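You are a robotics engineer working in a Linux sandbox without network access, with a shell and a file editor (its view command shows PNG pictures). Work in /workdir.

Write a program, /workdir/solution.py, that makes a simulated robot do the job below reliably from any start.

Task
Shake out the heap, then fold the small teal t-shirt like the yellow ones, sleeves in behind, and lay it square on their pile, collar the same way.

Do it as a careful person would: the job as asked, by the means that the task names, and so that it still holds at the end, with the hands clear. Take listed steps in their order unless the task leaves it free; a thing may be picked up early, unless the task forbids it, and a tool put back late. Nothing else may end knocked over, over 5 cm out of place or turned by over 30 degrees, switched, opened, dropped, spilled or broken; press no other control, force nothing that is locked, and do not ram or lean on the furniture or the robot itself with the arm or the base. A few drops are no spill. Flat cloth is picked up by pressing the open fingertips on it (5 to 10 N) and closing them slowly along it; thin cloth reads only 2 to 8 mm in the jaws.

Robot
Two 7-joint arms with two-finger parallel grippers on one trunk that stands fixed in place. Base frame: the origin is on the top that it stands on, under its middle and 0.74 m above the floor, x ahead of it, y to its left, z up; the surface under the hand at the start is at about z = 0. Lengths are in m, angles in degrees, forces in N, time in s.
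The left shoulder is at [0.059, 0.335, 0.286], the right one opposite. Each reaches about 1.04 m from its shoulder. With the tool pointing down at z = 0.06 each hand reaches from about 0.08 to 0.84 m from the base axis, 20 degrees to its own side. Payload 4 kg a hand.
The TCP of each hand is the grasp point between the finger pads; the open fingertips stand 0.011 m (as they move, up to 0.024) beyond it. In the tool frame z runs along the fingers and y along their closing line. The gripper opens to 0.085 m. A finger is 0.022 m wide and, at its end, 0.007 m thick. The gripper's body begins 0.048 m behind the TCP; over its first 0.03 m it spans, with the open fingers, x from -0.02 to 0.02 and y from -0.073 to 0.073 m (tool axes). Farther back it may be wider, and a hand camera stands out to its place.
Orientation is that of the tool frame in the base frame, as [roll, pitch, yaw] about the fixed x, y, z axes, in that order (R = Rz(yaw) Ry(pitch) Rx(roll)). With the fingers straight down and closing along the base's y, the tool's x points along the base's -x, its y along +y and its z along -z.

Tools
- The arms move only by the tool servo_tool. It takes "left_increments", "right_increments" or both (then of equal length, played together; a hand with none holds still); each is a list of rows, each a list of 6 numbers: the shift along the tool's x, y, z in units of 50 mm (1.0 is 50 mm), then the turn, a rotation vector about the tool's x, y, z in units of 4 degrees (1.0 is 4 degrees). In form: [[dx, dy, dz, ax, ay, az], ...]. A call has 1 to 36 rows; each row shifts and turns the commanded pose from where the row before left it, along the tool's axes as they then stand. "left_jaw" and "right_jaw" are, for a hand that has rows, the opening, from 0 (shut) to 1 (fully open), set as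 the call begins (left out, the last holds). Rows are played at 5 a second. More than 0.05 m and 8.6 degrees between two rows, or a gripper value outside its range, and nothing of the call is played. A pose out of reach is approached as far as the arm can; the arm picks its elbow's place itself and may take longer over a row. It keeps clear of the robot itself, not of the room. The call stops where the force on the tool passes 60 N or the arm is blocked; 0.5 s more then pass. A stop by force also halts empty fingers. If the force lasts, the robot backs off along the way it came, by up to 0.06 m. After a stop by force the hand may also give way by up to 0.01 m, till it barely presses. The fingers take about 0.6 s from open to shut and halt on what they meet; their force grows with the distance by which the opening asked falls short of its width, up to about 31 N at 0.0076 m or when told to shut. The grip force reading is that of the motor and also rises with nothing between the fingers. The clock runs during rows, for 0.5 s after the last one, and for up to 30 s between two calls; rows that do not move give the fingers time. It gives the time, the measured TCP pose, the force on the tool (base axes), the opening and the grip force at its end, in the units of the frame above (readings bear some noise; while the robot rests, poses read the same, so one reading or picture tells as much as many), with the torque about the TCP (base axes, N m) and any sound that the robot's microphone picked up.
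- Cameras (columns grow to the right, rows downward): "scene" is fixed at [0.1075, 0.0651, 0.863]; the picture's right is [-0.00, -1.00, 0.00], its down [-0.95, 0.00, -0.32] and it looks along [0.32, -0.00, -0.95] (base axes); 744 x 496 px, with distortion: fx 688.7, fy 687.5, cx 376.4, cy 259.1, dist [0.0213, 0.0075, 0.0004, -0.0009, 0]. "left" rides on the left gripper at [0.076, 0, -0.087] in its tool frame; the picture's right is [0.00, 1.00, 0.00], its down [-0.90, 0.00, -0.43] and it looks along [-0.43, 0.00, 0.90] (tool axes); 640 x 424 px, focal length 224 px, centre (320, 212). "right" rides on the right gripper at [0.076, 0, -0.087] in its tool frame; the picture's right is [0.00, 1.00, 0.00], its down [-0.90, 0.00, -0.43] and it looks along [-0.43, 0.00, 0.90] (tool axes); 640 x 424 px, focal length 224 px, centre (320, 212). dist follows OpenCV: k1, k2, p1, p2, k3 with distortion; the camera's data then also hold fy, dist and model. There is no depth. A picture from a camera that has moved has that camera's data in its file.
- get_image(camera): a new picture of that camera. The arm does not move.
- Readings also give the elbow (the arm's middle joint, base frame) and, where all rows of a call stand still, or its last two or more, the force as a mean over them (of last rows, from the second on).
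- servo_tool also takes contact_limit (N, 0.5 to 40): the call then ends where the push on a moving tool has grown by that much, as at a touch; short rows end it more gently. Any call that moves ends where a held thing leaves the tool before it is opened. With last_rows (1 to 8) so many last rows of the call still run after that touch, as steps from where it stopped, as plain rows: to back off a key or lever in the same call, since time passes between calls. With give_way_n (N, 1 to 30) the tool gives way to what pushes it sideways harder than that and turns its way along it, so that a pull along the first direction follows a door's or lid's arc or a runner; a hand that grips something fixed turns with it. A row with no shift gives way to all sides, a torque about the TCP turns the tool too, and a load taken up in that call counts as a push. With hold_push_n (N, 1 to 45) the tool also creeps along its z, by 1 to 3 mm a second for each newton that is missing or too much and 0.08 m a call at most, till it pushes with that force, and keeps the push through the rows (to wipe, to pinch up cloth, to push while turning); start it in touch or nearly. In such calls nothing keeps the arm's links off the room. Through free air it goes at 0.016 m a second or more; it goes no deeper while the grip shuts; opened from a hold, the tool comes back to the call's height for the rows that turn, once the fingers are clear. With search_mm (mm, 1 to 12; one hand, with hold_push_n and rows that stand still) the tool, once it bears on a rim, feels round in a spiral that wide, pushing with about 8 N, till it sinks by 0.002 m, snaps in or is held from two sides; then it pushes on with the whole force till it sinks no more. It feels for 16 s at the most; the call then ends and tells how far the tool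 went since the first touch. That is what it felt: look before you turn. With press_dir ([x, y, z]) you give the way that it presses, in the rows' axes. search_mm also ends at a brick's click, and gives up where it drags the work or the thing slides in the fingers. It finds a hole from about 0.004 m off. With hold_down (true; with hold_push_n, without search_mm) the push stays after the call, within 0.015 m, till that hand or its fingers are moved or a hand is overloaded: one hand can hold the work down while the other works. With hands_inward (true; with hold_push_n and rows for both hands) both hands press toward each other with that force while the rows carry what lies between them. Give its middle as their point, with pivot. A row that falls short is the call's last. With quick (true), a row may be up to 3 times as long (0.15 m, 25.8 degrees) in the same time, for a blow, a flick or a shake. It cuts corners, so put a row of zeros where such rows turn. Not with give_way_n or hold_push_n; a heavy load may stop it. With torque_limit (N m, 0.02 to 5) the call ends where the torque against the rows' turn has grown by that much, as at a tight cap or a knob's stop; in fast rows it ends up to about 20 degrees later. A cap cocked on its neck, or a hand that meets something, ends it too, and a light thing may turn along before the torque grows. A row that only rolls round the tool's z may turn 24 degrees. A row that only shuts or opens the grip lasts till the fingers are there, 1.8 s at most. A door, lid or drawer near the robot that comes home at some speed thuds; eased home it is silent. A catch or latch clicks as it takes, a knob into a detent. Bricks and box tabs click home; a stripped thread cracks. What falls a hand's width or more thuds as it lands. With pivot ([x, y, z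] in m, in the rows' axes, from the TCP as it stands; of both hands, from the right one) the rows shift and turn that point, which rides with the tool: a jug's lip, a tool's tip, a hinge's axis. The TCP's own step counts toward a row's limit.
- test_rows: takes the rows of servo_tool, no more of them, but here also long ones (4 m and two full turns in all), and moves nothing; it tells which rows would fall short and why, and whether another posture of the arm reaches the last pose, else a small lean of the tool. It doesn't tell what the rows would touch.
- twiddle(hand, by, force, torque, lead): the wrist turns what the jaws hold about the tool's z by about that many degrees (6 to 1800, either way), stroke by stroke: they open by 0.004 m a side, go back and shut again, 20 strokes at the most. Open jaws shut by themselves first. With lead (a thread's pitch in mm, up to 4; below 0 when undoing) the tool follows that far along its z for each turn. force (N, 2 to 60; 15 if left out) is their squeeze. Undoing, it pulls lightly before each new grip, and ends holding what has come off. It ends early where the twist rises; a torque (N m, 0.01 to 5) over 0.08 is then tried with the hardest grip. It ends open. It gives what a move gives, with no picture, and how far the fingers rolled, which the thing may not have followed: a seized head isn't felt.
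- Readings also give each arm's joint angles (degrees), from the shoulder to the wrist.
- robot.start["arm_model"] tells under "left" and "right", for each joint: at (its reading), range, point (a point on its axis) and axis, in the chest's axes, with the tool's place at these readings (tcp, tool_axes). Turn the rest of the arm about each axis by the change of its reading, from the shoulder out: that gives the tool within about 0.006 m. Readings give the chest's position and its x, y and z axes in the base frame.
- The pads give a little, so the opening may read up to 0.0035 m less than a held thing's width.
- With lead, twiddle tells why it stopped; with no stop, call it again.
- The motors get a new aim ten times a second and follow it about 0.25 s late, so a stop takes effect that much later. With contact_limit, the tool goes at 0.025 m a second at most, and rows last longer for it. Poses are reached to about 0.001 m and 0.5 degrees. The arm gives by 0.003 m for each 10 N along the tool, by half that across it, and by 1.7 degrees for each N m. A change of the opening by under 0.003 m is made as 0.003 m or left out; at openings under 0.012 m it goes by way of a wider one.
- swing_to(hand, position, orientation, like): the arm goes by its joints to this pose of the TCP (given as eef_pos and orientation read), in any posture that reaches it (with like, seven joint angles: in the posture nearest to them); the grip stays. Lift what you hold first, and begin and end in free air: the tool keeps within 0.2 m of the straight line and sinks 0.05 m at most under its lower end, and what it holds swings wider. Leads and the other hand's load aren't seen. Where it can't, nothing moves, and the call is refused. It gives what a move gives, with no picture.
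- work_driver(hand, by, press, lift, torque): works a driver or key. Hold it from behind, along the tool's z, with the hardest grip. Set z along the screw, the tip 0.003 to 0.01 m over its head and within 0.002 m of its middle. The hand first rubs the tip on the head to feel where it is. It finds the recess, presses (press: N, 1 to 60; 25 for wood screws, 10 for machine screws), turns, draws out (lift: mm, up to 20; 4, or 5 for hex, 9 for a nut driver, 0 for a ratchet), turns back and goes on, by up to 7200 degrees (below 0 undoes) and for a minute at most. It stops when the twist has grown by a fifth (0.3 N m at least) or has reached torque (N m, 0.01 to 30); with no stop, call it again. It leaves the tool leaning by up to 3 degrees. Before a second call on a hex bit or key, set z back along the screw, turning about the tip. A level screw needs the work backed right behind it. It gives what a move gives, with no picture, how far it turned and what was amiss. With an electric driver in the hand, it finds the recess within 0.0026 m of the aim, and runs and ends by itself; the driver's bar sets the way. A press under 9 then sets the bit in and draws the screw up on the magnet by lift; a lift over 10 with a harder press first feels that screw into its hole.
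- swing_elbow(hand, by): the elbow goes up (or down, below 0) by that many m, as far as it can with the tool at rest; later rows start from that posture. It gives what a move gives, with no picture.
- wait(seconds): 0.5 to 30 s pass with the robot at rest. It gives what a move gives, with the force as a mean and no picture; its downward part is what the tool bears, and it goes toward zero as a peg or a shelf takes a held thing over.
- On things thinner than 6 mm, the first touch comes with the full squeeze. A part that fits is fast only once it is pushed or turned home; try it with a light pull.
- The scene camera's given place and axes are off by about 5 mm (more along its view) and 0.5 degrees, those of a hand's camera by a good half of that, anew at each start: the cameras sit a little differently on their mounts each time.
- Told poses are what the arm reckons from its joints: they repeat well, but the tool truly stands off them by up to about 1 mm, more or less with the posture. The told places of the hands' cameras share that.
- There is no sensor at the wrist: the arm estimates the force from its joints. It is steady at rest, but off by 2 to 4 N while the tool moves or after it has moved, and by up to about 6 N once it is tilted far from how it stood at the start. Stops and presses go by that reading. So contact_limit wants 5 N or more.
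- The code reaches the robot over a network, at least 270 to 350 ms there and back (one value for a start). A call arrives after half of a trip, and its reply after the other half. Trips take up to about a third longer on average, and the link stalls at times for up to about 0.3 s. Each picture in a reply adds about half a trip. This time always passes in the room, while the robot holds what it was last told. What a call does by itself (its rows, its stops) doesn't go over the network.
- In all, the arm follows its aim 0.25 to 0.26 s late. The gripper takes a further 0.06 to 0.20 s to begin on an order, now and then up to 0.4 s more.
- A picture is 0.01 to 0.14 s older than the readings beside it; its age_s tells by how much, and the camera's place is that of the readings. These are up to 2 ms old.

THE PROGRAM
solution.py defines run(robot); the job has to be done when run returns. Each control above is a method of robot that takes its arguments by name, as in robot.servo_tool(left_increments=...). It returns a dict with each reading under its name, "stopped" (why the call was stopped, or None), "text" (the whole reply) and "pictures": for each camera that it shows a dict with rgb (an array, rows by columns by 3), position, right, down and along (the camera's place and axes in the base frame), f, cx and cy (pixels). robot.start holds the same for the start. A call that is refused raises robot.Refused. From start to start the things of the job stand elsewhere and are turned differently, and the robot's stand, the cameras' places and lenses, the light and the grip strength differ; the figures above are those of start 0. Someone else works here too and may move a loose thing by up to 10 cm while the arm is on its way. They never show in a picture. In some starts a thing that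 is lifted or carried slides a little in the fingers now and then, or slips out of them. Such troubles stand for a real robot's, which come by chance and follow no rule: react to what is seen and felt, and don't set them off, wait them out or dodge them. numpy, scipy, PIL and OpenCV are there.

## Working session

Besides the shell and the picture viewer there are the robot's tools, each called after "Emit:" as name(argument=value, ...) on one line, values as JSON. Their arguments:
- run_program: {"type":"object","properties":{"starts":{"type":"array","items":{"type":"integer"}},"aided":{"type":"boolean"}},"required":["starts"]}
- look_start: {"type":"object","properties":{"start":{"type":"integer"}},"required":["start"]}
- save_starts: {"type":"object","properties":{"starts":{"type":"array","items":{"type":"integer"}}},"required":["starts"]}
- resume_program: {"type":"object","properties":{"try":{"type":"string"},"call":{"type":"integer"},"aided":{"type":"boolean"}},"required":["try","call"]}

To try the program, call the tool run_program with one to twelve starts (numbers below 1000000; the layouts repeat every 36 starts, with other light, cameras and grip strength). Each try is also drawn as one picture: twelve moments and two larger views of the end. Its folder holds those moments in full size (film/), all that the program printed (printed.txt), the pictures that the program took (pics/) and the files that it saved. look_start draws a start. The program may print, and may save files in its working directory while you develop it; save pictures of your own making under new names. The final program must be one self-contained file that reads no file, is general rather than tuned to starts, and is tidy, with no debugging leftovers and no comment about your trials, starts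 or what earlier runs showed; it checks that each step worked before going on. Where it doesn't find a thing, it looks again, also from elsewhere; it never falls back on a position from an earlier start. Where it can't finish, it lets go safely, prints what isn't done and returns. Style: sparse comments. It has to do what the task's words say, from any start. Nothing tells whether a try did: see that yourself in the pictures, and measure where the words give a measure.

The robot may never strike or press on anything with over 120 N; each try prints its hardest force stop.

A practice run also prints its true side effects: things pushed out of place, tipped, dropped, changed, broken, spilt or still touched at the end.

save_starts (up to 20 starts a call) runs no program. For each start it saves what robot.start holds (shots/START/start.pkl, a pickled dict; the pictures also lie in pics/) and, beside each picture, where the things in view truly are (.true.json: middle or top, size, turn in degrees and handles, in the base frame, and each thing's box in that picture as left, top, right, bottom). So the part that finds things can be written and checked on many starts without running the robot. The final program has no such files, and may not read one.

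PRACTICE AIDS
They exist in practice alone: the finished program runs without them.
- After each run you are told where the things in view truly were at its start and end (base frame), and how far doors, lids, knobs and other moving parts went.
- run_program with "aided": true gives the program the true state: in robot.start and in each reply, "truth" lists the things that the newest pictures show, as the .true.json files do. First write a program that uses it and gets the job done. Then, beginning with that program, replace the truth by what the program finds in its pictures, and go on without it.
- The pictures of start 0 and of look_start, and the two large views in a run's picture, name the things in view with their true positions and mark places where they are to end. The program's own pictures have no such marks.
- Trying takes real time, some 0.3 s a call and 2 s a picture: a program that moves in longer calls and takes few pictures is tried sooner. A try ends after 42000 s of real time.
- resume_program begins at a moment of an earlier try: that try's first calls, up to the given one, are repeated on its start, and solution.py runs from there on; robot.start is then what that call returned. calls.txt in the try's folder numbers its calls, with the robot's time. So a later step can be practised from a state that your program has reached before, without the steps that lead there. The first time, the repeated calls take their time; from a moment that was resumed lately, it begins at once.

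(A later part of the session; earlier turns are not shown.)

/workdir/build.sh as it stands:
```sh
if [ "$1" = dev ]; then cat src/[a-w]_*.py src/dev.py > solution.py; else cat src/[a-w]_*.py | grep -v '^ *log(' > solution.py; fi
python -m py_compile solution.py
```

```bash
cd /workdir; cat runs/035_*/res.txt; grep -h ^END runs/035_*/log.txt | cut -c1-400
```

```text
1 1 ok/11 ok/14 ok/10 ok/15
15 15 ok/20 ok/20 ok/19 ok/21
21 21 ok/12 ok/11 ok/13 ok/16
22 22 ok/10 ok/12 ok/11 ok/11
29 29 ok/28 ok/28 ok/25 ok/25
34 34 ok/12 ok/7 ok/9 ok/9
51 15 ok/17 ok/16 ok/28 ok/20
87 15 ok/19 ok/19 ok/19 ok/18
END ok 10.825 [] []
END ok 13.658 [] []
END ok 10.238 [] []
END ok 14.779 [] []
END ok 20.164 [] []
END ok 20.334 [] []
END ok 18.688 [] []
END ok 21.017 [] []
END ok 12.009 [] []
END ok 10.856 [] []
END ok 12.503 [] []
END ok 15.839 [] []
END ok 9.813 [] []
END ok 11.935 [] []
END ok 11.286 [] []
END ok 10.769 [] []
END ok 27.968 [] []
END ok 27.506 [] []
END ok 25.448 [] []
END ok 24.709 [] []
END ok 11.829 [] []
END ok 7.408 [] []
END ok 9.163 [] []
END ok 8.623 [] []
END ok 17.237 [] []
END ok 15.751 [] []
END ok 27.538 [] []
END ok 19.678 [] []
END ok 19.214 [] []
END ok 18.776 [] []
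END ok 18.586 [] []
END ok 18.257 [] []
```

```bash
cd /workdir && sh build.sh && cp solution.py old/solution_036.py && cp -r src old/src_036 && wc solution.py && sed -n 1,345p solution.py
```

```text
 1407  8143 69192 solution.py
"""Shake out the teal t-shirt, fold it and lay it on the pile of yellow ones.

A hand's pose is [x, y, z, yaw, lean_x, lean_y]: the place of the shut fingertips' lowest edge,
the heading of the tool's x and the way in which the fingers lean out of the vertical (degrees).
"""
from collections import namedtuple
from contextlib import suppress
from heapq import heappop, heappush
from itertools import combinations, product

import cv2
import numpy as np
from scipy import ndimage
from scipy.optimize import minimize
from scipy.spatial.distance import cdist
from scipy.spatial.transform import Rotation
from scipy.stats import theilslopes

HANDS = ("left", "right")
OTHER = {"left": "right", "right": "left"}
SIDE = {"left": 1, "right": -1}
BASES = {hand: np.array([0.06, 0.33 * SIDE[hand]]) for hand in HANDS}
SHOULDER_Z, UPPER_ARM, FOREARM, WRIST, FINGERTIP = 0.286, 0.421, 0.3144, 0.3095, 0.0248
FULL_OPENING = 0.085
CLEAR_Z = 0.13


class Trouble(Exception):
    """A step did not work; the job goes on from a fresh look."""


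class Blocked(Trouble):
    """An arm could not follow its rows."""


def first(items):
    return items[0]


def wrap(angle):
    return (angle + 180.0) % 360.0 - 180.0


def heading(v):
    return np.degrees(np.arctan2(v[..., 1], v[..., 0]))


def along(angle):
    return np.stack([np.cos(np.radians(angle)), np.sin(np.radians(angle))], -1)


def length(v):
    return np.sqrt(np.einsum("...i,...i", v, v))


def cross(a, b):
    return a[:, [1, 2, 0]] * b[:, [2, 0, 1]] - a[:, [2, 0, 1]] * b[:, [1, 2, 0]]


def unit(v):
    return v / (length(v)[..., None] + 1e-12)


def turned(v, angle):
    return np.asarray(v, float) @ np.array([along(angle), along(angle + 90)])


def pose(xy, z, yaw, lean=(0.0, 0.0)):
    return np.array([*xy, z, yaw, *lean], float)


def shifted(poses, xy=(0, 0), z=0.0):
    return {hand: q + pose(xy, z, 0) for hand, q in poses.items()}


# ---------------------------------------------------------------- what the arms can reach

HAND_BALLS = np.array([[0, 0, -0.005, 0.025], [0, 0.035, -0.07, 0.033], [0, -0.035, -0.07, 0.033],
                       [-0.01, 0, -0.13, 0.055], [0.078, 0, -0.10, 0.03], [0.045, 0, -0.17, 0.05],
                       [0, 0, -0.22, 0.045], [0, 0, -0.31, 0.055]])
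RADII = np.r_[HAND_BALLS[:, 3], 0.045, 0.045, 0.05, 0.07, 0.05, 0.05, 0.05]
TRUNK_BALLS = [[0.01, 0, 0.03, 0.06], [0.01, 0, 0.1, 0.06]] + [[-0.02, 0, z, 0.03] for z in np.arange(0.2, 0.9, 0.08)]
BASE_BALLS = {hand: [[*BASES[hand], z, r] for z, r in ((0.03, 0.056), (0.1, 0.056), (0.17, 0.054), (0.27, 0.07))]
              for hand in HANDS}
FIXED_BALLS = {hand: np.array(TRUNK_BALLS + BASE_BALLS[OTHER[hand]]) for hand in HANDS}


def tool_frames(poses):
    """TCP places and tool axes of fingertip poses."""
    poses = np.atleast_2d(poses)
    (c, s), o = along(poses[:, 3]).T, np.zeros(len(poses))
    tilt = Rotation.from_rotvec(np.stack([poses[:, 5], -poses[:, 4], o], 1), degrees=True).as_matrix()
    axes = tilt @ np.stack([c, s, o, s, -c, o, o, o, o - 1], 1).reshape(-1, 3, 3)
    tcp = poses[:, :3] - axes[:, :, 2] * FINGERTIP
    tcp[:, :2] += axes[:, :2, 0] * 0.0066 * np.clip(axes[:, 2:, 0] / 0.25, -1, 1)
    tcp[:, 2] += 0.011 * np.abs(axes[:, 2, 0])
    return tcp, axes


def skimming(q):
    """The pose in which the lower of two tilted, open fingertips just meets the table."""
    return q + pose((0, 0), 0.036 * abs(tool_frames(q)[1][0, 2, 1]) - 0.0055, 0)


def unwound(hand, xy, yaw):
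    out = heading(xy - BASES[hand])
    return out + wrap(yaw - out)


def gaps(these, these_radii, those, those_radii):
    """Least gap between each of these sets of balls and each of those."""
    d = cdist(np.concatenate(these.swapaxes(0, 1)), np.concatenate(those))
    d = d.reshape(len(these_radii), len(these), len(those), -1)
    d -= these_radii[:, None, None, None]
    return (d.min(0) - those_radii).min(2)


def elbow_up(hand, poses):
    """Joint angles, wrist and elbow of an arm that stays in one upright plane."""
    def angle(a, b, axis):
        return np.degrees(np.arctan2((cross(a, b) * axis).sum(1), (a * b).sum(1)))

    tcp, axes = tool_frames(poses)
    fingers, shoulder = axes[:, :, 2], np.append(BASES[hand], SHOULDER_Z)
    wrist = tcp - fingers * WRIST
    v = wrist - shoulder
    reach, out = length(v), unit(v * [1, 1, 0])
    cosine = (UPPER_ARM ** 2 + reach ** 2 - FOREARM ** 2) / (2 * UPPER_ARM * reach)
    rise = np.arcsin(v[:, 2] / reach) + np.arccos(np.clip(cosine, -1, 1))
    upper = out * np.cos(rise)[:, None] + np.outer(np.sin(rise), [0, 0, 1])
    elbow, normal = shoulder + UPPER_ARM * upper, out[:, [1, 0, 2]] * [-1, 1, 0]
    forearm = unit(wrist - elbow)
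    hinge, side = unit(cross(forearm, fingers)), SIDE[hand]
    joints = [-side * heading(out), 90 - np.degrees(rise), 0 * rise, angle(upper, forearm, normal),
              side * angle(normal, hinge, forearm), angle(forearm, fingers, hinge),
              side * angle(cross(fingers, hinge), axes[:, :, 0], fingers)]
    return np.array(joints), wrist, elbow


def posture(hand, poses):
    """Room left to the arm's limits (m) and balls that cover the arm."""
    poses, shoulder = np.atleast_2d(poses), np.append(BASES[hand], SHOULDER_Z)
    tcp, axes = tool_frames(poses)
    joints, wrist, elbow = elbow_up(hand, poses)
    wound = SIDE[hand] * (heading(poses[:, :2] - BASES[hand]) - poses[:, 3])
    j5, j6, j7 = np.abs([joints[4], joints[5], wound + wrap(joints[6] - wound)])
    reach, radius = length(wrist - shoulder), length(wrist[:, :2] - BASES[hand])
    balls = tcp[:, None] + HAND_BALLS[:, :3] @ axes.transpose(0, 2, 1)
    to_base = (length(balls[:, :, :2] - BASES[hand]) - HAND_BALLS[:, 3]).min(1) - 0.07
    to_base = np.minimum(to_base, length(poses[:, :2] - BASES[hand]) - 0.092)
    to_table = (balls[:, 1:, 2] - HAND_BALLS[1:, 3]).min(1) - 0.025
    links = [wrist + (elbow - wrist) * t for t in (0.25, 0.5, 0.75, 1)]
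    links += [elbow + (shoulder - elbow) * t for t in (0.25, 0.5, 0.75)]
    balls, fixed = np.concatenate([balls, np.stack(links, 1)], 1), FIXED_BALLS[hand]
    to_trunk = gaps(balls, RADII, fixed[None, :, :3], fixed[:, 3])[:, 0] - 0.01
    room = np.min([0.722 - reach, reach - 0.262, radius - 0.15, to_base, to_table, to_trunk, 0.002 * (112 - j6),
                   0.002 * (j6 - 10), 0.001 * (125 - j5), 0.001 * (164 - j7)], 0)
    return room, balls


def strain(room, steepness=1500):
    return np.maximum(0.03 - room, 0) ** 2 * 1500 + np.maximum(-room, 0) * steepness


def meeting(left, right):
    """Strain of each posture of the left arm beside each of the right; no arm is to pass over the other."""
    def from_top(a, b):
        return gaps(a[:, 9:, :2], RADII[9:], b[:, :, :2], RADII)

    over = np.minimum(from_top(left, right), from_top(right, left).T)
    return strain(gaps(left, RADII, right, RADII) - 0.005) + strain(over + 0.02, 300)


def path_strain(path):
    (room_l, balls_l), (room_r, balls_r) = (posture(hand, [poses[hand] for poses in path]) for hand in HANDS)
    return strain(room_l) + strain(room_r) + np.diag(meeting(balls_l, balls_r))


def swing(start, goal, steps=8):
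    """Poses from start to goal, each hand going round its arm's base."""
    def polar(hand, q):
        out = heading(q[:2] - BASES[hand])
        return np.array([out, length(q[:2] - BASES[hand]), q[2], q[3] - out, *turned(q[4:], -out)])

    def between(hand, t):
        p = polar(hand, start[hand]) * (1 - t) + polar(hand, goal[hand]) * t
        return pose(BASES[hand] + along(p[0]) * p[1], p[2], p[3] + p[0], turned(p[4:], p[0]))

    return [{hand: between(hand, k / steps) for hand in HANDS} for k in range(1, steps + 1)]


def aside(hand):
    return pose(BASES[hand] + 0.38 * along(25 * SIDE[hand]), 0.36, 25 * SIDE[hand])


def view_pose(hand, target, height, turn=0.0):
    """Cost and pose that show the target in the part of the picture which the fingers leave free."""
    out = heading(target - BASES[hand])
    options, costs = [], []
    for slant, lower in product(range(-24, 45, 4), (0, 0.05, 0.1, 0.15)):
        q = pose((0, 0), 0, out + turn, along(out) * slant + along(out + turn) * 8.5)
        (tcp,), (axes,) = tool_frames(q)
        camera = np.append(target - along(out) * (height - lower) * np.tan(np.radians(slant)), height - lower)
        q[:3] = camera - tcp - axes @ [0.076, 0, -0.087]
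        options.append(q)
        costs.append((slant / 30) ** 2 + lower * 10)
    costs = costs + strain(posture(hand, options)[0])
    return costs.min(), options[costs.argmin()]


# ---------------------------------------------------------------- moving

class Arms:
    def __init__(self, robot):
        self.robot = robot
        self.read(robot.start)

    def read(self, reply):
        self.reply, self.at = reply, {}
        for hand in HANDS:
            axes = Rotation.from_euler("xyz", reply[hand + "_orientation"], degrees=True).as_matrix()
            lean = unit(axes[:2, 2]) * np.degrees(np.arccos(np.clip(-axes[2, 2], -1, 1)))
            yaw = heading(Rotation.from_rotvec([-lean[1], lean[0], 0], degrees=True).apply(axes[:, 0]))
            q = pose((0, 0), 0, yaw, lean)
            q[:3] = reply[hand + "_eef_pos"] - tool_frames(q)[0][0]
            by_joint = heading(q[:2] - BASES[hand]) - SIDE[hand] * reply[hand + "_joint angles"][6]
            q[3] = by_joint + wrap(yaw - by_joint)
            self.at[hand] = q

    def width(self, hand):
        return self.reply[hand + "_width"]

    def force(self, hand):
        return np.array(self.reply[hand + "_contact_force"])

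    def picture(self, camera):
        return self.robot.get_image(camera=camera)["pictures"][camera]

    def play(self, path, jaw=None, **options):
        """Run a path of poses, one for each row."""
        for row in range(0, len(path), 36):
            part, call = path[row:row + 36], dict(options)
            for hand in part[0]:
                tcp, axes = tool_frames([self.at[hand]] + [poses[hand] for poses in part])
                back = axes[:-1].transpose(0, 2, 1)
                shifts = (back @ np.diff(tcp, axis=0)[:, :, None])[:, :, 0]
                turns = Rotation.from_matrix(back @ axes[1:]).as_rotvec(degrees=True)
                call[hand + "_increments"] = np.c_[shifts / 0.05, turns / 4].tolist()
                if length(shifts).max() > 0.0495 or length(turns).max() > 8.5:
                    call["quick"] = True
                if jaw is not None:
                    call[hand + "_jaw"] = jaw / FULL_OPENING
            try:
                self.read(self.robot.servo_tool(**call))
            except self.robot.Refused as refusal:
                raise Trouble(f"a move was refused: {refusal}")
            stopped = self.reply["stopped"]
            if stopped and "other arm" not in stopped:
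                raise Trouble(stopped)
            if stopped or "out of reach" in self.reply["text"] and self.distance(part[-1]) > 0.01:
                raise Blocked("a hand fell short of its aim")

    def distance(self, poses):
        return max(length((q - self.at[hand]) * [1, 1, 1, 0.001, 0.001, 0.001]) for hand, q in poses.items())

    def move(self, *stops, step=0.04, turn=8.0, jaw=None, tries=3):
        """Go straight from stop to stop."""
        path, last = [], self.at
        for stop in stops:
            change = {hand: stop[hand] - last[hand] for hand in stop}
            rows = int(np.ceil(max(max(length(d[:3]) / step, length(d[3:]) * 1.1 / turn, 1) for d in change.values())))
            path += [{hand: last[hand] + change[hand] * k / rows for hand in stop} for k in range(1, rows + 1)]
            last = stop
        pauses = [row for row in range(12, len(path) - 4, 12) if min(q[2] for q in path[row].values()) > 0.27]
        try:
            for start, end in zip([0] + pauses, pauses + [len(path)]):
                if start:
                    self.raise_elbows(0.12)
                self.play(path[start:end], jaw)
        except Blocked:
            if not tries or not self.raise_elbows():
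                raise
            done = np.argmin([self.distance(poses) for poses in path])
            self.move(*path[done:], step=step, turn=turn, tries=tries - 1)

    def stay(self, rows, jaw=None, hands=HANDS, **options):
        self.play([{hand: self.at[hand] for hand in hands}] * rows, jaw, **options)

    def swing_to(self, hand, q, like):
        (tcp,), (axes,) = tool_frames(q)
        with suppress(self.robot.Refused):
            self.read(self.robot.swing_to(hand=hand, position=tcp.tolist(), like=like.tolist(),
                                          orientation=Rotation.from_matrix(axes).as_euler("xyz", degrees=True).tolist()))

    def raise_elbows(self, drift=0.03):
        """Rows let the elbows drift; bring them back up in small steps, which keep the tools in place."""
        raised = False
        for hand, q in self.at.items():
            joints, _, elbow = elbow_up(hand, q)
            if length(elbow[0] - self.reply[hand + "_elbow"]) > drift:
                now, raised = np.array(self.reply[hand + "_joint angles"]), True
                for like in np.linspace(now, joints[:, 0], 2 + int(np.abs(joints[:, 0] - now).max() / 25))[1:]:
                    self.swing_to(hand, q, like)
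        return raised

    def swing_by_joints(self, goal):
        for hand in HANDS + HANDS[:1]:
            if self.distance({hand: goal[hand]}) > 0.005:
                self.swing_to(hand, goal[hand], elbow_up(hand, goal[hand])[0][:, 0])

    def rise(self):
        if min(q[2] for q in self.at.values()) < CLEAR_Z - 0.01:
            goal = {hand: pose(q[:2], max(q[2], CLEAR_Z), q[3], q[4:]) for hand, q in self.at.items()}
            try:
                self.move(goal)
            except Blocked:
                self.swing_by_joints({hand: q + pose(unit(aside(hand)[:2] - q[:2]) * 0.04, 0, 0)
                                      for hand, q in goal.items()})

    def travel(self, goal, jaw=None):
        """Take the empty hands through free air, by a way that keeps the arms apart."""
        self.rise()
        start, goal, rest = self.at, {**self.at, **goal}, {hand: aside(hand) for hand in HANDS}
        routes = [[goal], [rest, goal]]
        for hand in HANDS:
            other = OTHER[hand]
            routes += [[{**start, hand: goal[hand]}, goal], [{**goal, other: rest[other]}, goal],
                       [{**start, other: rest[other]}, goal],
                       [{**start, other: rest[other]}, {**goal, other: rest[other]}, goal],
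                       [{**start, hand: rest[hand]}, rest, {**goal, other: rest[other]}, goal]]
        paths = [sum((swing(a, b) for a, b in zip([start] + route, route)), []) for route in routes]
        path = min(paths, key=lambda p: path_strain(p).max() + 0.03 * len(p))
        try:
            self.move(*path, step=0.1, turn=20, jaw=jaw)
        except Blocked:
            self.swing_by_joints(goal)
            if self.distance(goal) > 0.02:
                self.swing_by_joints(rest)
                self.swing_by_joints(goal)
            if self.distance(goal) > 0.02:
                raise


# ---------------------------------------------------------------- seeing
```

```bash
cd /workdir && sed -n 345,675p solution.py
```

```text
CELL = 0.0025
CORNER = np.array([-0.05, -0.85])
GRID = CORNER + CELL * np.moveaxis(np.mgrid[:400, :680], 0, -1)
PILE_TOP = 0.042
PILE_BOX = np.array([[-0.117, -0.094], [0.112, 0.095]])
BODY_HALF, BODY_LENGTH = 0.16, 0.435
PACKET_MIDDLE = 0.325


def mirrored(left, right=None):
    return np.array(left + [(u, -v) for u, v in (right or left)[::-1] if v])


def resampled(line, step):
    run = np.r_[0, np.cumsum(length(np.diff(line, axis=0)))]
    marks = np.linspace(0, run[-1], int(run[-1] / step) + 2)
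    return np.c_[np.interp(marks, run, line[:, 0]), np.interp(marks, run, line[:, 1])]


def closed(line):
    return np.r_[line, line[:1]]


# Outlines as (towards the collar, to the left): a yellow shirt from its middle, the teal one from its hem.
FOLDED = mirrored([(0.094, 0), (0.097, 0.03), (0.104, 0.049), (0.092, 0.058), (0.082, 0.088), (0, 0.089),
                   (-0.1, 0.082), (-0.11, 0.072), (-0.112, 0)])
NECKLINE = mirrored([(0.08, -0.053), (0.06, -0.045), (0.045, -0.03), (0.036, 0)])
NECK = [(0.422, 0), (BODY_LENGTH, 0.047), (0.42, 0.058), (0.408, 0.091)]
OPEN_SIDE = NECK + [(0.385, 0.16), (0.35, 0.21), (0.265, 0.185), (0.265, BODY_HALF), (0, BODY_HALF), (0, 0)]
FOLDED_SIDE = NECK + [(0, 0.085), (0, 0)]
SPREAD, STRIP = mirrored(OPEN_SIDE), mirrored(FOLDED_SIDE)
PACKET = mirrored(NECK + [(0.223, 0.089), (0.213, 0.08), (0.213, 0)])
STAGES = (SPREAD, mirrored(FOLDED_SIDE, OPEN_SIDE), STRIP, PACKET)


class Frame(namedtuple("Frame", "origin angle")):
    def world(self, points):
        return self.origin + turned(points, self.angle)

    def local(self, points):
        return turned(points - self.origin, -self.angle)


def sample(raster, points):
    cells = np.moveaxis((np.atleast_2d(points) - CORNER) / CELL, -1, 0)
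    return ndimage.map_coordinates(raster, cells, order=1, output=float, mode="nearest")


def filled(polygon):
    cells = np.round((polygon - CORNER) / CELL).astype(np.int32)[:, ::-1]
    return cv2.fillPoly(np.zeros(GRID.shape[:2], np.uint8), [cells.copy()], 1) > 0


def depth(mask):
    """How far each cell lies inside the mask (m); below 0 outside."""
    inside, outside = (cv2.distanceTransform(m.astype(np.uint8), cv2.DIST_L2, 5) for m in (mask, ~mask))
    return np.clip(np.where(mask, inside - 0.5, 0.5 - outside), -1e4, 1e4) * CELL


def grown(mask, by):
    return depth(mask) > -by


def main_part(mask, weight=1.0):
    labels, count = ndimage.label(mask)
    return labels == np.bincount(labels.ravel(), (mask * weight).ravel())[1:].argmax() + 1 if count else mask


def project(picture, points):
    d = points - picture["position"]
    ahead = np.maximum(d @ picture["along"], 1e-3)
    x, y = d @ picture["right"] / ahead, d @ picture["down"] / ahead
    if picture.get("dist") is not None:
        k1, k2, p1, p2, k3 = picture["dist"]
        r = np.minimum(x * x + y * y, 1.5)
        gain = 1 + k1 * r + k2 * r ** 2 + k3 * r ** 3
        x, y = x * gain + 2 * p1 * x * y + p2 * (r + 2 * x * x), y * gain + p1 * (r + 2 * y * y) + 2 * p2 * x * y
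    return picture["f"] * x + picture["cx"], picture.get("fy", picture["f"]) * y + picture["cy"]


def colours(picture, points, on_hand=True):
    """The picture's colours at a raster of points, and which of them it shows."""
    u, v = (np.clip(w, -9, 9999).astype(np.float32) for w in project(picture, points))
    rows, columns = picture["rgb"].shape[:2]
    seen = (u > 1) & (u < columns - 2) & (v > 1) & (v < rows - 2)
    if on_hand:
        seen &= v < picture["cy"] + 18 + np.maximum(np.abs(u - picture["cx"]) - 115, 0)
    return cv2.remap(np.asarray(picture["rgb"], np.float32), u, v, cv2.INTER_LINEAR), seen


def from_above(picture, z, on_hand=True):
    return colours(picture, np.dstack([GRID, np.full(GRID.shape[:2], z)]), on_hand)


def tealness(rgb):
    red, green, blue = np.moveaxis(cv2.GaussianBlur(rgb, (0, 0), 0.7), -1, 0)
    return 0.6 * green + 0.35 * blue - red - 4


def find_table(pictures):
    """The table is the bright area on which all pictures agree, up to its straight edges."""
    bright, dark = np.zeros((2, *GRID.shape[:2]), bool)
    near = length(GRID - [0.3, 0]) < 0.2
    for picture in pictures:
        rgb, seen = from_above(picture, 0)
        green = cv2.GaussianBlur(rgb, (0, 0), 1)[..., 1]
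        light = green > 0.6 * np.percentile(green[seen & near], 70)
        bright |= seen & light
        dark |= seen & ~light & (tealness(rgb) < 0)
    core = grown(main_part(grown(bright & ~dark, -0.06)), 0.06)
    border, table = dark & grown(core, 0.004), np.ones_like(core)
    for _ in range(5):
        lines = cv2.HoughLines(border.astype(np.uint8), 2, np.radians(0.5), 100)
        if lines is None:
            break
        offset, angle = lines[0].ravel()[:2]
        beyond = (GRID - CORNER) @ [np.sin(angle), np.cos(angle)] - offset * CELL
        beyond *= -np.sign(beyond[core].mean())
        border &= np.abs(beyond) > 0.02
        if (beyond[core] > 0).mean() < 0.1:
            table &= beyond < 0
    return table & grown(core, 0.3)


def pile_evidence(picture, table, on_hand=True):
    """Rasters of edges towards yellow (two) and of dark seams."""
    rgb, seen = from_above(picture, PILE_TOP - 0.004, on_hand)
    red, green, blue = np.moveaxis(cv2.GaussianBlur(rgb, (0, 0), 1.3), -1, 0)
    hue = np.degrees(np.arctan2(1.732 * (green - blue), np.maximum(2 * red - green - blue, 1)))
    slope = np.array(np.gradient(hue + 0.2 * (green - blue)))
    seams = np.tanh((cv2.GaussianBlur(green + blue, (0, 0), 4) - green - blue) / 10)
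    usable = grown(seen & table & (tealness(rgb) < 0), -0.008)
    return np.array([*(slope / np.sqrt((slope ** 2).sum(0) + 2.0)), seams], np.float32) * usable


def pile_marks():
    rim, seam = resampled(closed(FOLDED), 0.005), resampled(NECKLINE, 0.005)
    return (rim[1:] + rim[:-1]) / 2, turned(unit(np.diff(rim, axis=0)), 90), seam


def pile_score(evidence, frame):
    rim, inward, seam = pile_marks()
    rim, inward = frame.world(rim), turned(inward, frame.angle)
    edges = sample(evidence[0], rim) * inward[:, 0] + sample(evidence[1], rim) * inward[:, 1]
    return edges.mean() + 0.2 * sample(evidence[2], frame.world(seam)).mean()


def refined(score, frame, reach=1, tries=150):
    """The nearby frame with the highest score, after that score."""
    def moved(p):
        return Frame(frame.origin + p[:2] * 0.005, frame.angle + p[2] * 2)

    best = minimize(lambda p: -score(moved(p)), np.zeros(3), method="Nelder-Mead",
                    options=dict(initial_simplex=np.eye(4, 3, -1) * reach, xatol=0.03, fatol=1, maxfev=tries))
    return -best.fun, moved(best.x)


def find_pile(evidence):
    """Score, lead over the opposite collar direction, and frame of the best match to a folded shirt."""
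    rim, inward, _ = pile_marks()
    soft = [cv2.GaussianBlur(layer, (0, 0), 1.5)[::2, ::2] for layer in evidence[:2]]
    peaks = []
    for angle in range(0, 360, 8):
        cells = tuple(np.round(turned(rim, angle) / (2 * CELL)).astype(int).T + 30)
        match = 0
        for layer, weights in zip(soft, turned(inward, angle).T):
            kernel = np.zeros((61, 61), np.float32)
            np.add.at(kernel, cells, weights)
            match = match + cv2.filter2D(layer, -1, kernel, borderType=cv2.BORDER_CONSTANT)
        peaks.append((match.max(), angle, GRID[::2, ::2].reshape(-1, 2)[match.argmax()]))
    fits = [refined(lambda f: pile_score(evidence, f), Frame(place - along(angle) * flip / 180 * 0.015, angle + flip))
            for _, angle, place in sorted(peaks, key=first)[-3:] for flip in (0, 180)]
    score, frame = max(fits, key=first)
    return score, score - max(s for s, f in fits if abs(wrap(f.angle - frame.angle)) > 60), frame


def crease(picture, frame, side, near):
    """Points (u, distance from the axis) of a side's edge that a hand camera sees from close by."""
    u, v = np.meshgrid(np.arange(0.02, 0.39, 0.002), np.arange(0.04, 0.16, 0.001), indexing="ij")
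    rgb, seen = colours(picture, np.dstack([frame.world(np.dstack([u, side * v])), np.full(u.shape, 0.008)]))
    teal = ndimage.binary_opening(seen & (tealness(rgb) > 0), np.ones((3, 3)))
    rows, columns = np.arange(len(u)), (teal * v).argmax(1)
    clear = ndimage.minimum_filter1d(seen, 15, mode="constant")[rows, columns]
    return np.c_[u[:, 0], v[0, columns]][clear & (np.abs(u[:, 0] - near) < 0.09)]


Corner = namedtuple("Corner", "place inward turn")
Match = namedtuple("Match", "mean worst overhang frame")


class Cloth:
    """The teal shirt as seen from above; later pictures fill in what the first does not show."""

    def __init__(self, pictures, table, z=0.005):
        rgb, seen = from_above(pictures[0], z)
        for more, shown in (from_above(picture, z) for picture in pictures[1:]):
            rgb, seen = np.where(seen[..., None], rgb, more), seen | shown
        strength, (red, green, _) = tealness(rgb), np.moveaxis(cv2.GaussianBlur(rgb, (0, 0), 0.7), -1, 0)
        # Under a colour cast white things are faintly teal as well.
        pale = red > 0.84 * green
        teal = seen & (strength > 0) & grown(~pale, 0.004) & grown(table, 0.05)
        teal &= main_part(grown(teal, 0.004), np.maximum(strength, 0))
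        self.mask = grown(grown(ndimage.binary_fill_holes(teal), -0.003), 0.003)
        self.area = self.mask.sum() * CELL ** 2
        self.found = self.area > 0.008
        if self.found:
            self.unseen = GRID[grown(self.mask, 0.008) & ~seen]
            self.depth = depth(self.mask)
            self.pattern = pale & (self.depth > 0.006)
            self.pale, self.light = pale, rgb[..., 1]
            rim = max(cv2.findContours(self.mask.astype(np.uint8), cv2.RETR_EXTERNAL, cv2.CHAIN_APPROX_NONE)[0], key=len)
            rim = resampled(closed(CORNER + CELL * rim[:, 0, ::-1]), CELL)[:-1]
            self.rim = ndimage.gaussian_filter1d(rim, 1, axis=0, mode="wrap")
            self.middle = (rim.min(0) + rim.max(0)) / 2

    def shows_print(self):
        return self.pattern.sum() * CELL ** 2 > 0.001

    def corners(self):
        """Place, inward direction and turn (degrees) of each corner that sticks out."""
        ahead, behind = unit(np.roll(self.rim, -10, 0) - self.rim), unit(np.roll(self.rim, 10, 0) - self.rim)
        inward = unit(ahead + behind)
        turn = np.degrees(np.arccos(np.clip(-(ahead * behind).sum(1), -1, 1)))
        turn *= sample(self.depth, self.rim + 0.008 * inward) > 0
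        peaks = (turn == ndimage.maximum_filter1d(turn, 17, mode="wrap")) & (turn > 25)
        return [Corner(self.rim[i], inward[i], turn[i]) for i in np.flatnonzero(peaks)]

    def misfit(self, frame, points, cap=0.015):
        return np.minimum(np.abs(sample(self.depth, frame.world(points))), cap)

    def fit(self, frame, points):
        return refined(lambda f: -self.misfit(f, points).mean(), frame, 2)[1]

    def match(self, outline, angle):
        """Mean misfit, worst misfit (both without the sleeves), overhang and frame of the outline's best fit."""
        marks = resampled(closed(outline), 0.01)
        marks = marks[(marks[:, 0] < 0.24) | (np.abs(marks[:, 1]) < 0.11)]
        middle = (outline.min(0) + outline.max(0)) / 2
        centre = GRID[self.mask].mean(0)
        fits = [self.fit(Frame(centre - turned(middle, a), a), marks) for a in (angle, angle - 20, angle + 20)]
        frame = self.fit(min(fits, key=lambda f: self.misfit(f, marks).mean()), marks)
        misfit = self.misfit(frame, marks, 0.05)
        return Match(misfit.mean(), misfit.max(), -sample(depth(filled(frame.world(outline))), self.rim).min(), frame)

    def packet(self, angle):
        """The match to a folded shirt of the cloth's own length and width, and that size."""
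        frame, u = self.match(PACKET, angle).frame, np.linspace(0.25, 0.39, 15)
        size = np.array([np.ptp(frame.local(self.rim)[:, 0]), np.median(self.edge(frame, 1, u) + self.edge(frame, -1, u))])
        middle = np.array([PACKET_MIDDLE, 0])
        return self.match(middle + (PACKET - middle) * size / np.ptp(PACKET, axis=0), frame.angle), size

    def flare(self, frame):
        """How much wider the packet is than at its fold, as when one half lies askew under the other."""
        u = np.array([0.24, 0.25, 0.26])
        return np.ptp(frame.local(self.rim)[:, 1]) - np.median(self.edge(frame, 1, u) + self.edge(frame, -1, u))

    def hem(self):
        """The best straight edge of the body's width between two square sides: its flaw and frame."""
        def marks(half):
            return resampled(mirrored([(0.14, -half), (0, -half)]), 0.012)

        def flaw(frame, half):
            return self.misfit(frame, marks(half), 0.04).mean() / 0.005 + abs(half - BODY_HALF) / 0.025

        options = []
        for angle in range(0, 360, 4):
            u, v = turned(self.rim, -angle).T
            sides = v[(u > u.min() + min(0.03, np.ptp(u) / 2)) & (u < u.min() + 0.1)]
            origin = turned((u.min() + 0.004, (sides.min() + sides.max()) / 2), angle)
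            options.append((Frame(origin, angle), np.ptp(sides) / 2))
        frame, half = min(options, key=lambda option: flaw(*option))
        frame = self.fit(frame, marks(half))
        return flaw(frame, half), frame

    def lies_face_down(self, hem):
        """The print is on the front; the top of the shirt may be turned over onto the body or under it."""
        top = np.median(self.ends(hem, [-0.09, -0.07, 0.07, 0.09])[1])
        chest = hem.world(list(product(np.linspace(top - 0.14, top - 0.008, 40), np.linspace(-0.03, 0.03, 20))))
        printed = sample(self.pale, chest).mean() > 0.013
        lines = 1 - cv2.GaussianBlur(self.light, (0, 0), 1) / (cv2.GaussianBlur(self.light, (0, 0), 3) + 1)
        u, slope, v = np.meshgrid(np.arange(0.05, top - 0.03, 0.002), np.linspace(0, 0.7, 12), np.linspace(0.06, 0.14, 30))
        shoulders = min(sample(lines, hem.world(np.stack([u + slope * (v - 0.1), side * v], -1))).mean(2).max()
                        for side in (1, -1))
        return not printed if top > 0.31 else printed == (shoulders > 0.028)

    def outermost(self, frame, way, free):
        """A grip just inside the free place that lies farthest along this way in the frame."""
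        way, inner = turned(unit(np.array(way, float)), frame.angle), self.depth > 0.007
        return GRID[inner][(GRID[inner] @ way + 3 * np.minimum(free[inner] + 0.005, 0)).argmax()]

    def edge(self, frame, side, u):
        """How far the cloth reaches to one side of the frame's axis, at each u."""
        v = np.arange(0, 0.3, 0.001)
        points = np.stack(np.broadcast_arrays(np.reshape(u, (-1, 1)), side * v), -1)
        return np.squeeze(((sample(self.depth, frame.world(points)) > 0) * v).max(1))

    def ends(self, frame, v):
        """Where the cloth begins and ends along the frame's axis, at each v."""
        u = np.arange(-0.3, 0.6, 0.001)
        points = np.stack(np.broadcast_arrays(u, np.reshape(v, (-1, 1))), -1)
        inside = sample(self.depth, frame.world(points)) > 0
        return u[inside.argmax(1)], u[::-1][inside[:, ::-1].argmax(1)]

    def collar(self, frame):
        """How far to the left of the frame's axis the collar lies; 0 unless both of its tips show."""
        v = np.arange(-0.12, 0.12, 0.001)
        top = self.ends(frame, v)[1]
        top = ndimage.gaussian_filter1d(np.where(top < 0.55, top, np.median(top) - 0.02), 1.5)
        middle, half = np.meshgrid(np.arange(-0.04, 0.04, 0.001), np.arange(0.04, 0.058, 0.001))
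        slope = (np.interp(middle + half, v, top) - np.interp(middle - half, v, top)) / (2 * half)
        tips = np.min([[np.interp(tip, v, top) + slope.clip(-0.12, 0.12) * step - np.interp(tip + step, v, top)
                        for step in (0.013, -0.013)] for tip in (middle + half, middle - half)], 1).reshape(2, -1)
        best = np.minimum(tips, 0.006).sum(0).argmax()
        return middle.ravel()[best] * (tips[:, best].min() > 0.001)

    def strip(self, frame):
        """The frame along the middle of the folded strip, from its hem, with its half width there and its length."""
        u = np.linspace(0.03, 0.37, 25)
        left, right = self.edge(frame, 1, u), self.edge(frame, -1, u)
        slope, offset = theilslopes((left - right) / 2, u)[:2]
        frame = Frame(frame.world((0, offset)), frame.angle + np.degrees(slope))
        near, far = self.ends(frame, np.linspace(-0.07, 0.07, 29))
        hem = np.median(near)
        return Frame(frame.world((hem, 0)), frame.angle), (left[0] + right[0]) / 2, far.max() - hem


# ---------------------------------------------------------------- planning for two hands

# Two grips at a height; the fingers may be tilted about the line between them, best by the first of the tilts.
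# Thick cloth needs more length to bend out of fingers that trail less: bend is that length for each degree.
```

```bash
cd /workdir && cat src/f_site.py | grep -v '^ *log('
```

```text
# ---------------------------------------------------------------- where to work

INSET = 0.012
HEM_HANG = 0.415
PACKET_GRIP = 0.068
PACKET_BITE = 0.014
PACKET_FIRM = 0.24
LEAST_COST = 1.2


def arched(start, end, arch):
    return [start, Hold((start.a + end.a) / 2, (start.b + end.b) / 2, arch * length(end.a - start.a), ANY_TILT[:3]), end]


def side_fold(frame, side, hem=(INSET, 0.148), sleeve=(0.345, 0.18), ends=(0.05, 0.05)):
    grips = np.array([hem, sleeve])
    return arched(Hold(*frame.world(grips * [1, side]), 0, UPRIGHT),
                  Hold(*frame.world(np.c_[grips[:, 0], ends] * [1, side]), 0.028, TRAILING * side), 0.375)


def half_fold(frame, half=0.083, total=BODY_LENGTH):
    return arched(hold_across(frame, INSET, half - 0.015, 0, UPRIGHT),
                  hold_across(frame, 2 * total - 0.498, half - 0.015, 0.02, -TRAILING), 0.35)


def off_table(fold, half=PACKET_GRIP, bite=PACKET_BITE):
    return [hold_across(fold, bite, half, 0, SCOOP, -0.0003), hold_across(fold, 0.05, half, 0.1),
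            hold_across(fold, 0.1, half, 0.295)]


def onto_pile(pile, half=PACKET_GRIP, bite=PACKET_BITE, size=0.22):
    """The packet hangs from its fold, brushes the pile's collar end and is drawn out over the pile."""
    end = bite + 0.009 - size / 2
    return [hold_across(pile, end + 0.22, -half, 0.295), hold_across(pile, end + 0.235, -half, 0.225),
            hold_across(pile, end + 0.185, -half, 0.205),
            hold_across(pile, end + 0.045, -half, PILE_TOP + 0.03, TRAILING, 0.00028),
            hold_across(pile, end, -half, PILE_TOP + 0.016, TRAILING, 0.00028)]


def hanging(hands, x, facing, span, height):
    return hold_across(Frame(np.array([x, 0]), facing), 0, SIDE[hands[0]] * span / 2, height)


def laying(frame, half, hang):
    """Draw hanging cloth out on the table, so that its held edge ends at the frame's origin."""
    return [hold_across(frame, hang + 0.05, half, hang), hold_across(frame, hang / 2 + 0.025, half, hang / 2),
            hold_across(frame, 0.02, half, 0.015, TRAILING)]


class Room:
    """The free part of the table, and the best places on it for each step."""

    def __init__(self, table, pile):
        self.table, self.pile, self.fold_sites = table, pile, {}
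        edge, stack = depth(table), -depth(filled(pile.world(FOLDED)))
        robot = np.min([length(GRID - [0.01, 0]) - 0.06] + [length(GRID - base) - 0.05 for base in BASES.values()], 0)
        self.for_cloth = np.min([edge + 0.03, stack - 0.015, robot - 0.01], 0)
        self.for_fingers = np.min([edge - 0.022, stack - 0.05, robot - 0.03], 0)
        self.on_pile = -stack

    def crowding(self, origins, angle, cloth, grips):
        rooms = [sample(free, np.atleast_2d(origins)[:, None] + turned(points, angle)).min(1)
                 for free, points in ((self.for_cloth, cloth), (self.for_fingers, grips))]
        return 2 * sum(strain(room, 750) for room in rooms)

    def search(self, outline, grips, costs, tries, polish=0):
        """The frame where the outline and grips have room and the sum of the costs is least, after that sum."""
        def total(frame):
            return self.crowding(*frame, cloth, grips)[0] + sum(cost(frame) for cost in costs)

        rim = resampled(closed(outline), 0.04)
        middle = rim.mean(0)
        cloth = np.r_[outline, rim, (rim[::4] + middle) / 2, [middle]]
        cells = np.array(list(product(np.arange(0.25, 0.6, 0.06), np.arange(-0.36, 0.37, 0.06))))
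        places = cells[:, None] + list(product((0, -0.02, 0.02), repeat=2))
        options = []
        for angle in range(-180, 180, 15):
            origins = places - turned(middle, angle)
            crowd = self.crowding(origins.reshape(-1, 2), angle, cloth, grips).reshape(len(cells), -1)
            rank = crowd.min(1) + 15 * length(cells - [0.4, 0])
            options += [(rank[i], crowd[i, k], Frame(origins[i, k], angle)) for i, k in enumerate(crowd.argmin(1))]
        queue = sorted((crowd, n, 0, frame) for n, (_, crowd, frame) in enumerate(sorted(options, key=first)[:tries]))
        found = []
        while len(found) < max(polish, 1):
            value, n, done, frame = heappop(queue)
            if done < len(costs):
                heappush(queue, (value + costs[done](frame) - LEAST_COST, n, done + 1, frame))
            else:
                found.append((value + done * LEAST_COST, frame))
        for _, frame in found[:polish]:
            score, frame = refined(lambda f: -total(f), frame, 3, 50)
            found.append((-score, frame))
        return min(found, key=first)

    def fold_site(self, hands):
        """Where hands that hold the hem in this order best lay the shirt face down, after its cost."""
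        def lifted(frame):
            return off_table(Frame(frame.world((0.215, 0)), frame.angle))

        if hands not in self.fold_sites:
            costs = [lambda f: plan_holds(laying(f, 0.148, HEM_HANG), hands, False).cost,
                     lambda f: best_plan(half_fold(f), False).cost,
                     lambda f: best_plan(lifted(f)[:1] + onto_pile(self.pile)[1::3], False, firm=PACKET_FIRM).cost / 2,
                     lambda f: best_plan(side_fold(f, 1), False).cost,
                     lambda f: best_plan(side_fold(f, -1), False).cost,
                     lambda f: best_plan(lifted(f) + onto_pile(self.pile), firm=PACKET_FIRM).cost / 3]
            grips = mirrored([(0.345, 0.175), (INSET, 0.148), (0.005, 0.07)])
            self.fold_sites[hands] = self.search(SPREAD, grips, costs, 400, 2)
        return self.fold_sites[hands]

    def lay_site(self, half, hang, holding=HANDS, at=None):
        """Cost, frame and order of hands for laying out what is held, to be taken up again by other corners."""
        sites = []
        for hands in ORDERS:
            start = held(at, hands) if at else hanging(hands, 0.4, 0, 2 * half, 0.46)
            if len(holding) == 2:
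                outline = mirrored([(hang - 0.03, 0.17), (0.1, 0.18), (0, half + 0.01)])
                grips = mirrored([(hang - 0.08, 0.15), (INSET, half)])
            else:
                line = [0, half if holding[0] == hands[0] else -half]
                outline, grips = mirrored([(hang, 0.08), (0, 0.03)]) + line, np.array([(0, 0), (hang - 0.05, 0)]) + line
            costs = [lambda f: best_plan([Hold(*f.world(grips[[0, -1]]), 0, UPRIGHT)]).cost,
                     lambda f: plan_holds([start] + laying(f, half, hang), hands, False, at).cost / 2,
                     lambda f: plan_holds([start] + laying(f, half, hang), hands, True, at).cost]
            sites.append((*self.search(outline, grips, costs, 150, 1), hands))
        return min(sites, key=first)
```

```bash
cd /workdir && cat src/g_job.py | grep -v '^ *log(' | sed -n 1,260p
```

```text
# ---------------------------------------------------------------- the job

# How far off the result may be at each attempt: a doubtful one is done again while attempts are left.
LEEWAYS = (0.018, 0.019, 0.021, 0.023, 0.025)


class Job:
    def __init__(self, robot):
        self.arms = Arms(robot)
        self.table = self.room = self.cloth = self.laid = None
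        self.misses = 0
        self.aim = Frame(np.array([0.001, -0.002]), -0.7)

    # looking

    def survey(self, x=0.47, y=0.25):
        self.arms.travel({hand: view_pose(hand, np.array([x, y * SIDE[hand]]), 0.62)[1] for hand in HANDS})
        return [self.arms.picture(hand) for hand in HANDS]

    def view(self, target, height, choice=0):
        views = [(*view_pose(hand, target, height), hand) for hand in HANDS]
        _, q, hand = sorted(views, key=lambda view: view[0] + 0.1 * length(target - BASES[view[2]]))[choice]
        with suppress(Blocked):
            self.arms.travel({hand: q, OTHER[hand]: aside(OTHER[hand])})
        return self.arms.picture(hand)

    def evidence(self, pictures):
        scene = pile_evidence(self.arms.picture("scene"), self.table, on_hand=False)
        return scene + sum(pile_evidence(picture, self.table) for picture in pictures)

    def locate_pile(self, guess):
        """Update the pile's place. Glare can hide it from a camera, so look from one place after another."""
        best = (0, None)
        for choice, height, enough in ((0, 0.42, 0.86), (1, 0.5, 0.78), (0, 0.52, 0.72), (1, 0.38, 0.66), (0, 0.29, 0.6)):
            score, lead, pile = find_pile(pile_evidence(self.view(guess, height, choice), self.table))
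            if lead > 0.13 and length(pile.origin - guess) < 0.06:
                best = max(best, (score, pile), key=first)
            elif score > 0.7:
                guess = pile.origin
            if best[0] > enough:
                self.room = Room(self.table, best[1])
                break

    def pile_moved(self):
        """Check on the pile from where the hands are."""
        evidence, old = self.evidence([self.arms.picture(hand) for hand in HANDS]), self.room.pile
        score, _, pile = find_pile(evidence * (length(GRID - old.origin) < 0.3))
        stays = refined(lambda f: pile_score(evidence, f), old)
        if score < 0.7 or length((stays[1] if stays[0] > score - 0.3 else pile).origin - old.origin) < 0.022:
            return False
        pile = Frame(pile.origin, old.angle + wrap(2 * (pile.angle - old.angle)) / 2)
        self.room = Room(self.table, refined(lambda f: pile_score(evidence, f), pile)[1])
        return True

    def set_up(self):
        pictures = []
        for x, y in ((0.47, 0.25), (0.36, 0.48), (0.62, 0.3)):
            pictures += self.survey(x, y)
            self.table = find_table(pictures)
            self.cloth = Cloth(pictures, self.table)
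            self.locate_pile(find_pile(self.evidence(pictures[-2:]))[2].origin)
            if self.room and self.cloth.found:
                return self.look(self.cloth.middle, 0.45)
        raise Trouble("the teal shirt was not found" if self.room else "the pile was not found")

    def look(self, target, height=0.62, z=0.005):
        for attempt in range(4):
            pictures = [self.view(target, height, attempt // 2)]
            cloth = Cloth(pictures, self.table, z)
            if not cloth.found:
                cloth = Cloth(self.survey(), self.table, z)
            elif length(cloth.middle - target) < 0.08 or attempt == 3:
                if len(cloth.unseen):
                    cloth = Cloth(pictures + [self.view((target + cloth.unseen.mean(0)) / 2, 0.62)], self.table, z)
                self.cloth = cloth
                return cloth
            if cloth.found:
                target = cloth.middle
        raise Trouble("the teal shirt was not found")

    def still_there(self, hand, q):
        picture = self.arms.picture(hand)
        rgb, seen = from_above(picture, q[2] + 0.005)
        near = seen & (length(GRID - q[:2]) < 0.05) & ~grown(self.cloth.pattern, 0.02)
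        cells, teal = GRID[near], tealness(rgb)[near] > 0
        rays = np.linspace(cells, (cells + np.array(picture["position"][:2])) / 2, 8)
        wrong = np.where(teal, sample(self.cloth.depth, rays).max(0) < -0.012, self.cloth.depth[near] > 0.012)
        return wrong.sum() * CELL ** 2 < 4e-4 * (1 + self.misses) ** 2

    # gripping

    def holding(self):
        return [hand for hand in HANDS if 0.0006 < self.arms.width(hand) < 0.02]

    def check_grip(self, hands=HANDS):
        if len(self.holding()) < len(hands):
            raise Trouble("the cloth is not in the fingers")

    def grasp(self, poses, opening, hands=HANDS, press=True):
        """Come down on the cloth and shut the fingers; after a miss they take in more of it."""
        arms = self.arms
        try:
            arms.travel(shifted(poses, z=CLEAR_Z), opening + 0.008 * min(self.misses, 2))
            arms.raise_elbows()
            poses = {hand: poses[hand] for hand in hands}
            arms.move(shifted(poses, z=0.06))
            if not all([self.still_there(hand, q) for hand, q in poses.items()]):
                raise Trouble("the shirt is no longer where it was seen")
            arms.move(shifted(poses, z=0.02), shifted(poses, z=0.002))
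            if press:
                arms.stay(2, hands=hands, hold_push_n=7)
                arms.stay(1, 0, hands, hold_push_n=7)
            else:
                arms.stay(1, 0, hands)
            self.check_grip(hands)
        except Trouble:
            self.misses += 1
            self.let_go()
            raise
        self.misses = 0

    def let_go(self, onward=None, opening=0.03):
        """Open the fingers; drawn away onward, they lay the pinched edge down flat."""
        self.arms.stay(1, opening if onward is None else 0.6 * opening)
        if onward is not None:
            with suppress(Blocked):
                at = self.arms.at
                self.arms.move(shifted(at, onward * 0.018, 0.012), shifted(at, onward * 0.03, 0.04), step=0.012, jaw=opening)
        self.arms.rise()

    def carry(self, holds, hands, step=0.04, **options):
        plan = plan_holds([held(self.arms.at, hands)] + holds, hands, at=self.arms.at, **options)
        self.arms.move(*sum(plan.legs[1:], []), step=step)

    def recover(self, trouble):
        """Lay out what is still held, free the hands and look again."""
        print(f"Going on from a fresh look: {trouble}.")
        with suppress(Trouble):
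            if self.holding():
                self.lay_out()
        self.put_down()
        self.look(self.cloth.middle)

    def put_down(self):
        with suppress(Trouble):
            if self.holding():
                self.arms.move({hand: pose(q[:2], min(q[2], 0.12), q[3], q[4:]) for hand, q in self.arms.at.items()})
        self.let_go()

    # opening the shirt

    def span(self):
        return length(self.arms.at["left"][:2] - self.arms.at["right"][:2])

    def line(self):
        return unit(self.arms.at["left"][:2] - self.arms.at["right"][:2])

    def lifting(self, grips, hands, height, width, then=(), level=0.0):
        """The plan for taking up two places of the cloth, so that it hangs free, with room to be spread."""
        pull = 0.6 * (self.cloth.middle - np.mean(grips, 0))
        facing = np.clip(wrap(heading((grips[0] - grips[1]) * SIDE[hands[0]]) - 90), -20, 20)
        spans = (min(0.9 * length(grips[0] - grips[1]), width), width)
        holds = [Hold(*grips, level, UPRIGHT), Hold(*(0.96 * grips + 0.04 * grips[::-1] + pull), 0.28, ANY_TILT)]
        ways = [holds + [hanging(hands, x, facing, span, height) for span in spans] + list(then) for x in (0.34, 0.42)]
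        return plan_holds(min(ways, key=lambda way: plan_holds(way, hands, False).cost), hands)

    def lift(self, plan, hands=HANDS, opening=0.03):
        self.grasp(plan.legs[0][0], opening, hands)
        self.arms.move(*plan.legs[1], *plan.legs[2])
        self.arms.raise_elbows()
        self.check_grip(hands)
        self.pile_moved()

    def spread(self, limit):
        """Draw the hands apart until the cloth is taut."""
        def widen(by):
            self.arms.move({hand: q + pose(self.line() * SIDE[hand] * by / 2, 0, 0) for hand, q in self.arms.at.items()})

        def tension():
            return (self.arms.force("right") - self.arms.force("left"))[:2] @ self.line() / 2

        readings, taut = [tension()], False
        while self.span() < limit - 0.004 and len(readings) < 30:
            widen(min(0.008 if taut else 0.02, limit - self.span()))
            excess = tension() - max(np.median(readings), 0.6)
            if excess > (1.8 if taut else 3.2):
                widen(-min(0.007 * excess - 0.005, 0.025))
                break
            taut = excess > 1.5
            readings.append(tension())

    def shake(self):
        across = turned(self.line(), -90)
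        with suppress(Blocked):
            self.arms.play([shifted(self.arms.at, across * 0.055 * k) for k in (1, 1, -1, -1, 1, 1, -1, -1, 0, 0)])

    def lay(self, frame, hands, half, hang):
        holds = laying(frame, half, hang)
        above = holds[0]._replace(z=hang + 0.04)
        self.carry([held(self.arms.at, hands)._replace(z=hang + 0.06), above] + holds, hands)
        self.laid = frame if len(self.holding()) == 2 and half > 0.19 else None
        self.let_go(-along(frame.angle))

    def lay_out(self):
        holding = self.holding()
        half = self.span() / 2 if len(holding) == 2 else 0.13
        hang = 0.38 if half > 0.19 else 0.44
        _, frame, hands = self.room.lay_site(half, hang, holding, self.arms.at)
        self.lay(frame, hands, half, hang)
        self.look(frame.world((hang - 0.24, 0)))

    def far_pairs(self):
        """Pairs of grips, best first: far apart, and off the line by which the cloth was last stretched in vain."""
        corners = [c._replace(place=c.place + c.inward * INSET) for c in self.cloth.corners()]
        corners = [c for c in corners if sample(self.room.for_fingers, c.place)[0] > -0.012]
        pairs = []
        for p, q in combinations(corners, 2):
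            grips = np.array([p.place, q.place])
            merit = length(p.place - q.place) + (min(p.turn, 80) + min(q.turn, 80)) / 2000
            if self.laid:
                merit += 2 * self.laid.local(grips)[:, 0].max()
            if length(p.place - q.place) > 0.14:
                pairs.append((-merit, grips))
        return sorted(pairs, key=first)[:6]

    def shake_out(self, pairs):
        """Take the cloth by the best pair of grips that the arms manage, spread it, shake it and lay it out."""
        best = (np.inf, None, None)
        for (demerit, grips), hands in product(pairs, ORDERS):
            if demerit < best[0]:
                cost = self.lifting(grips, hands, 0.46, 0.54).cost
                if cost < 60:
                    best = min(best, (demerit + max(cost - 10, cost / 10) / 200, grips, hands), key=first)
        _, grips, hands = best
        if hands:
            _, site, order = self.room.lay_site(0.23, 0.38)
            self.lift(self.lifting(grips, hands, 0.46, 0.54, laying(site, 0.23 if hands == order else -0.23, 0.38)))
            self.spread(0.56)
        else:
            self.lift_anywhere()
        self.shake()
        self.check_grip(HANDS[:1])
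        self.lay_out()

    def lift_anywhere(self):
        """Take the cloth with one hand, where its fingers have room on the table or on the pile."""
        room = np.minimum(np.maximum(self.room.for_fingers, self.room.on_pile - 0.03), self.cloth.depth - 0.005)
        place = GRID.reshape(-1, 2)[(np.minimum(room, 0.012) - 0.02 * length(GRID - [0.4, 0])).argmax()]
        level = 0.008 + PILE_TOP * (sample(self.room.on_pile, place)[0] > -0.03)
        plans = [self.lifting(np.array([place, place + 0.28 * along(way * SIDE[hands[1]])]), hands, 0.5, 0.26, level=level)
                 for hands, way in product(ORDERS, (55, 90, 125))]
        plan = min(plans, key=first)
        self.lift(plan, plan.hands[:1], 0.045)

    def lay_by_hem(self, hem):
        """Hang the shirt from its hem and lay it flat, face down."""
        grips = np.array([self.cloth.outermost(hem, (-1, side), self.room.for_fingers) for side in (1, -1)])
        way = 1 if self.cloth.lies_face_down(hem) else -1
        plans = []
        for hands in ORDERS:
```

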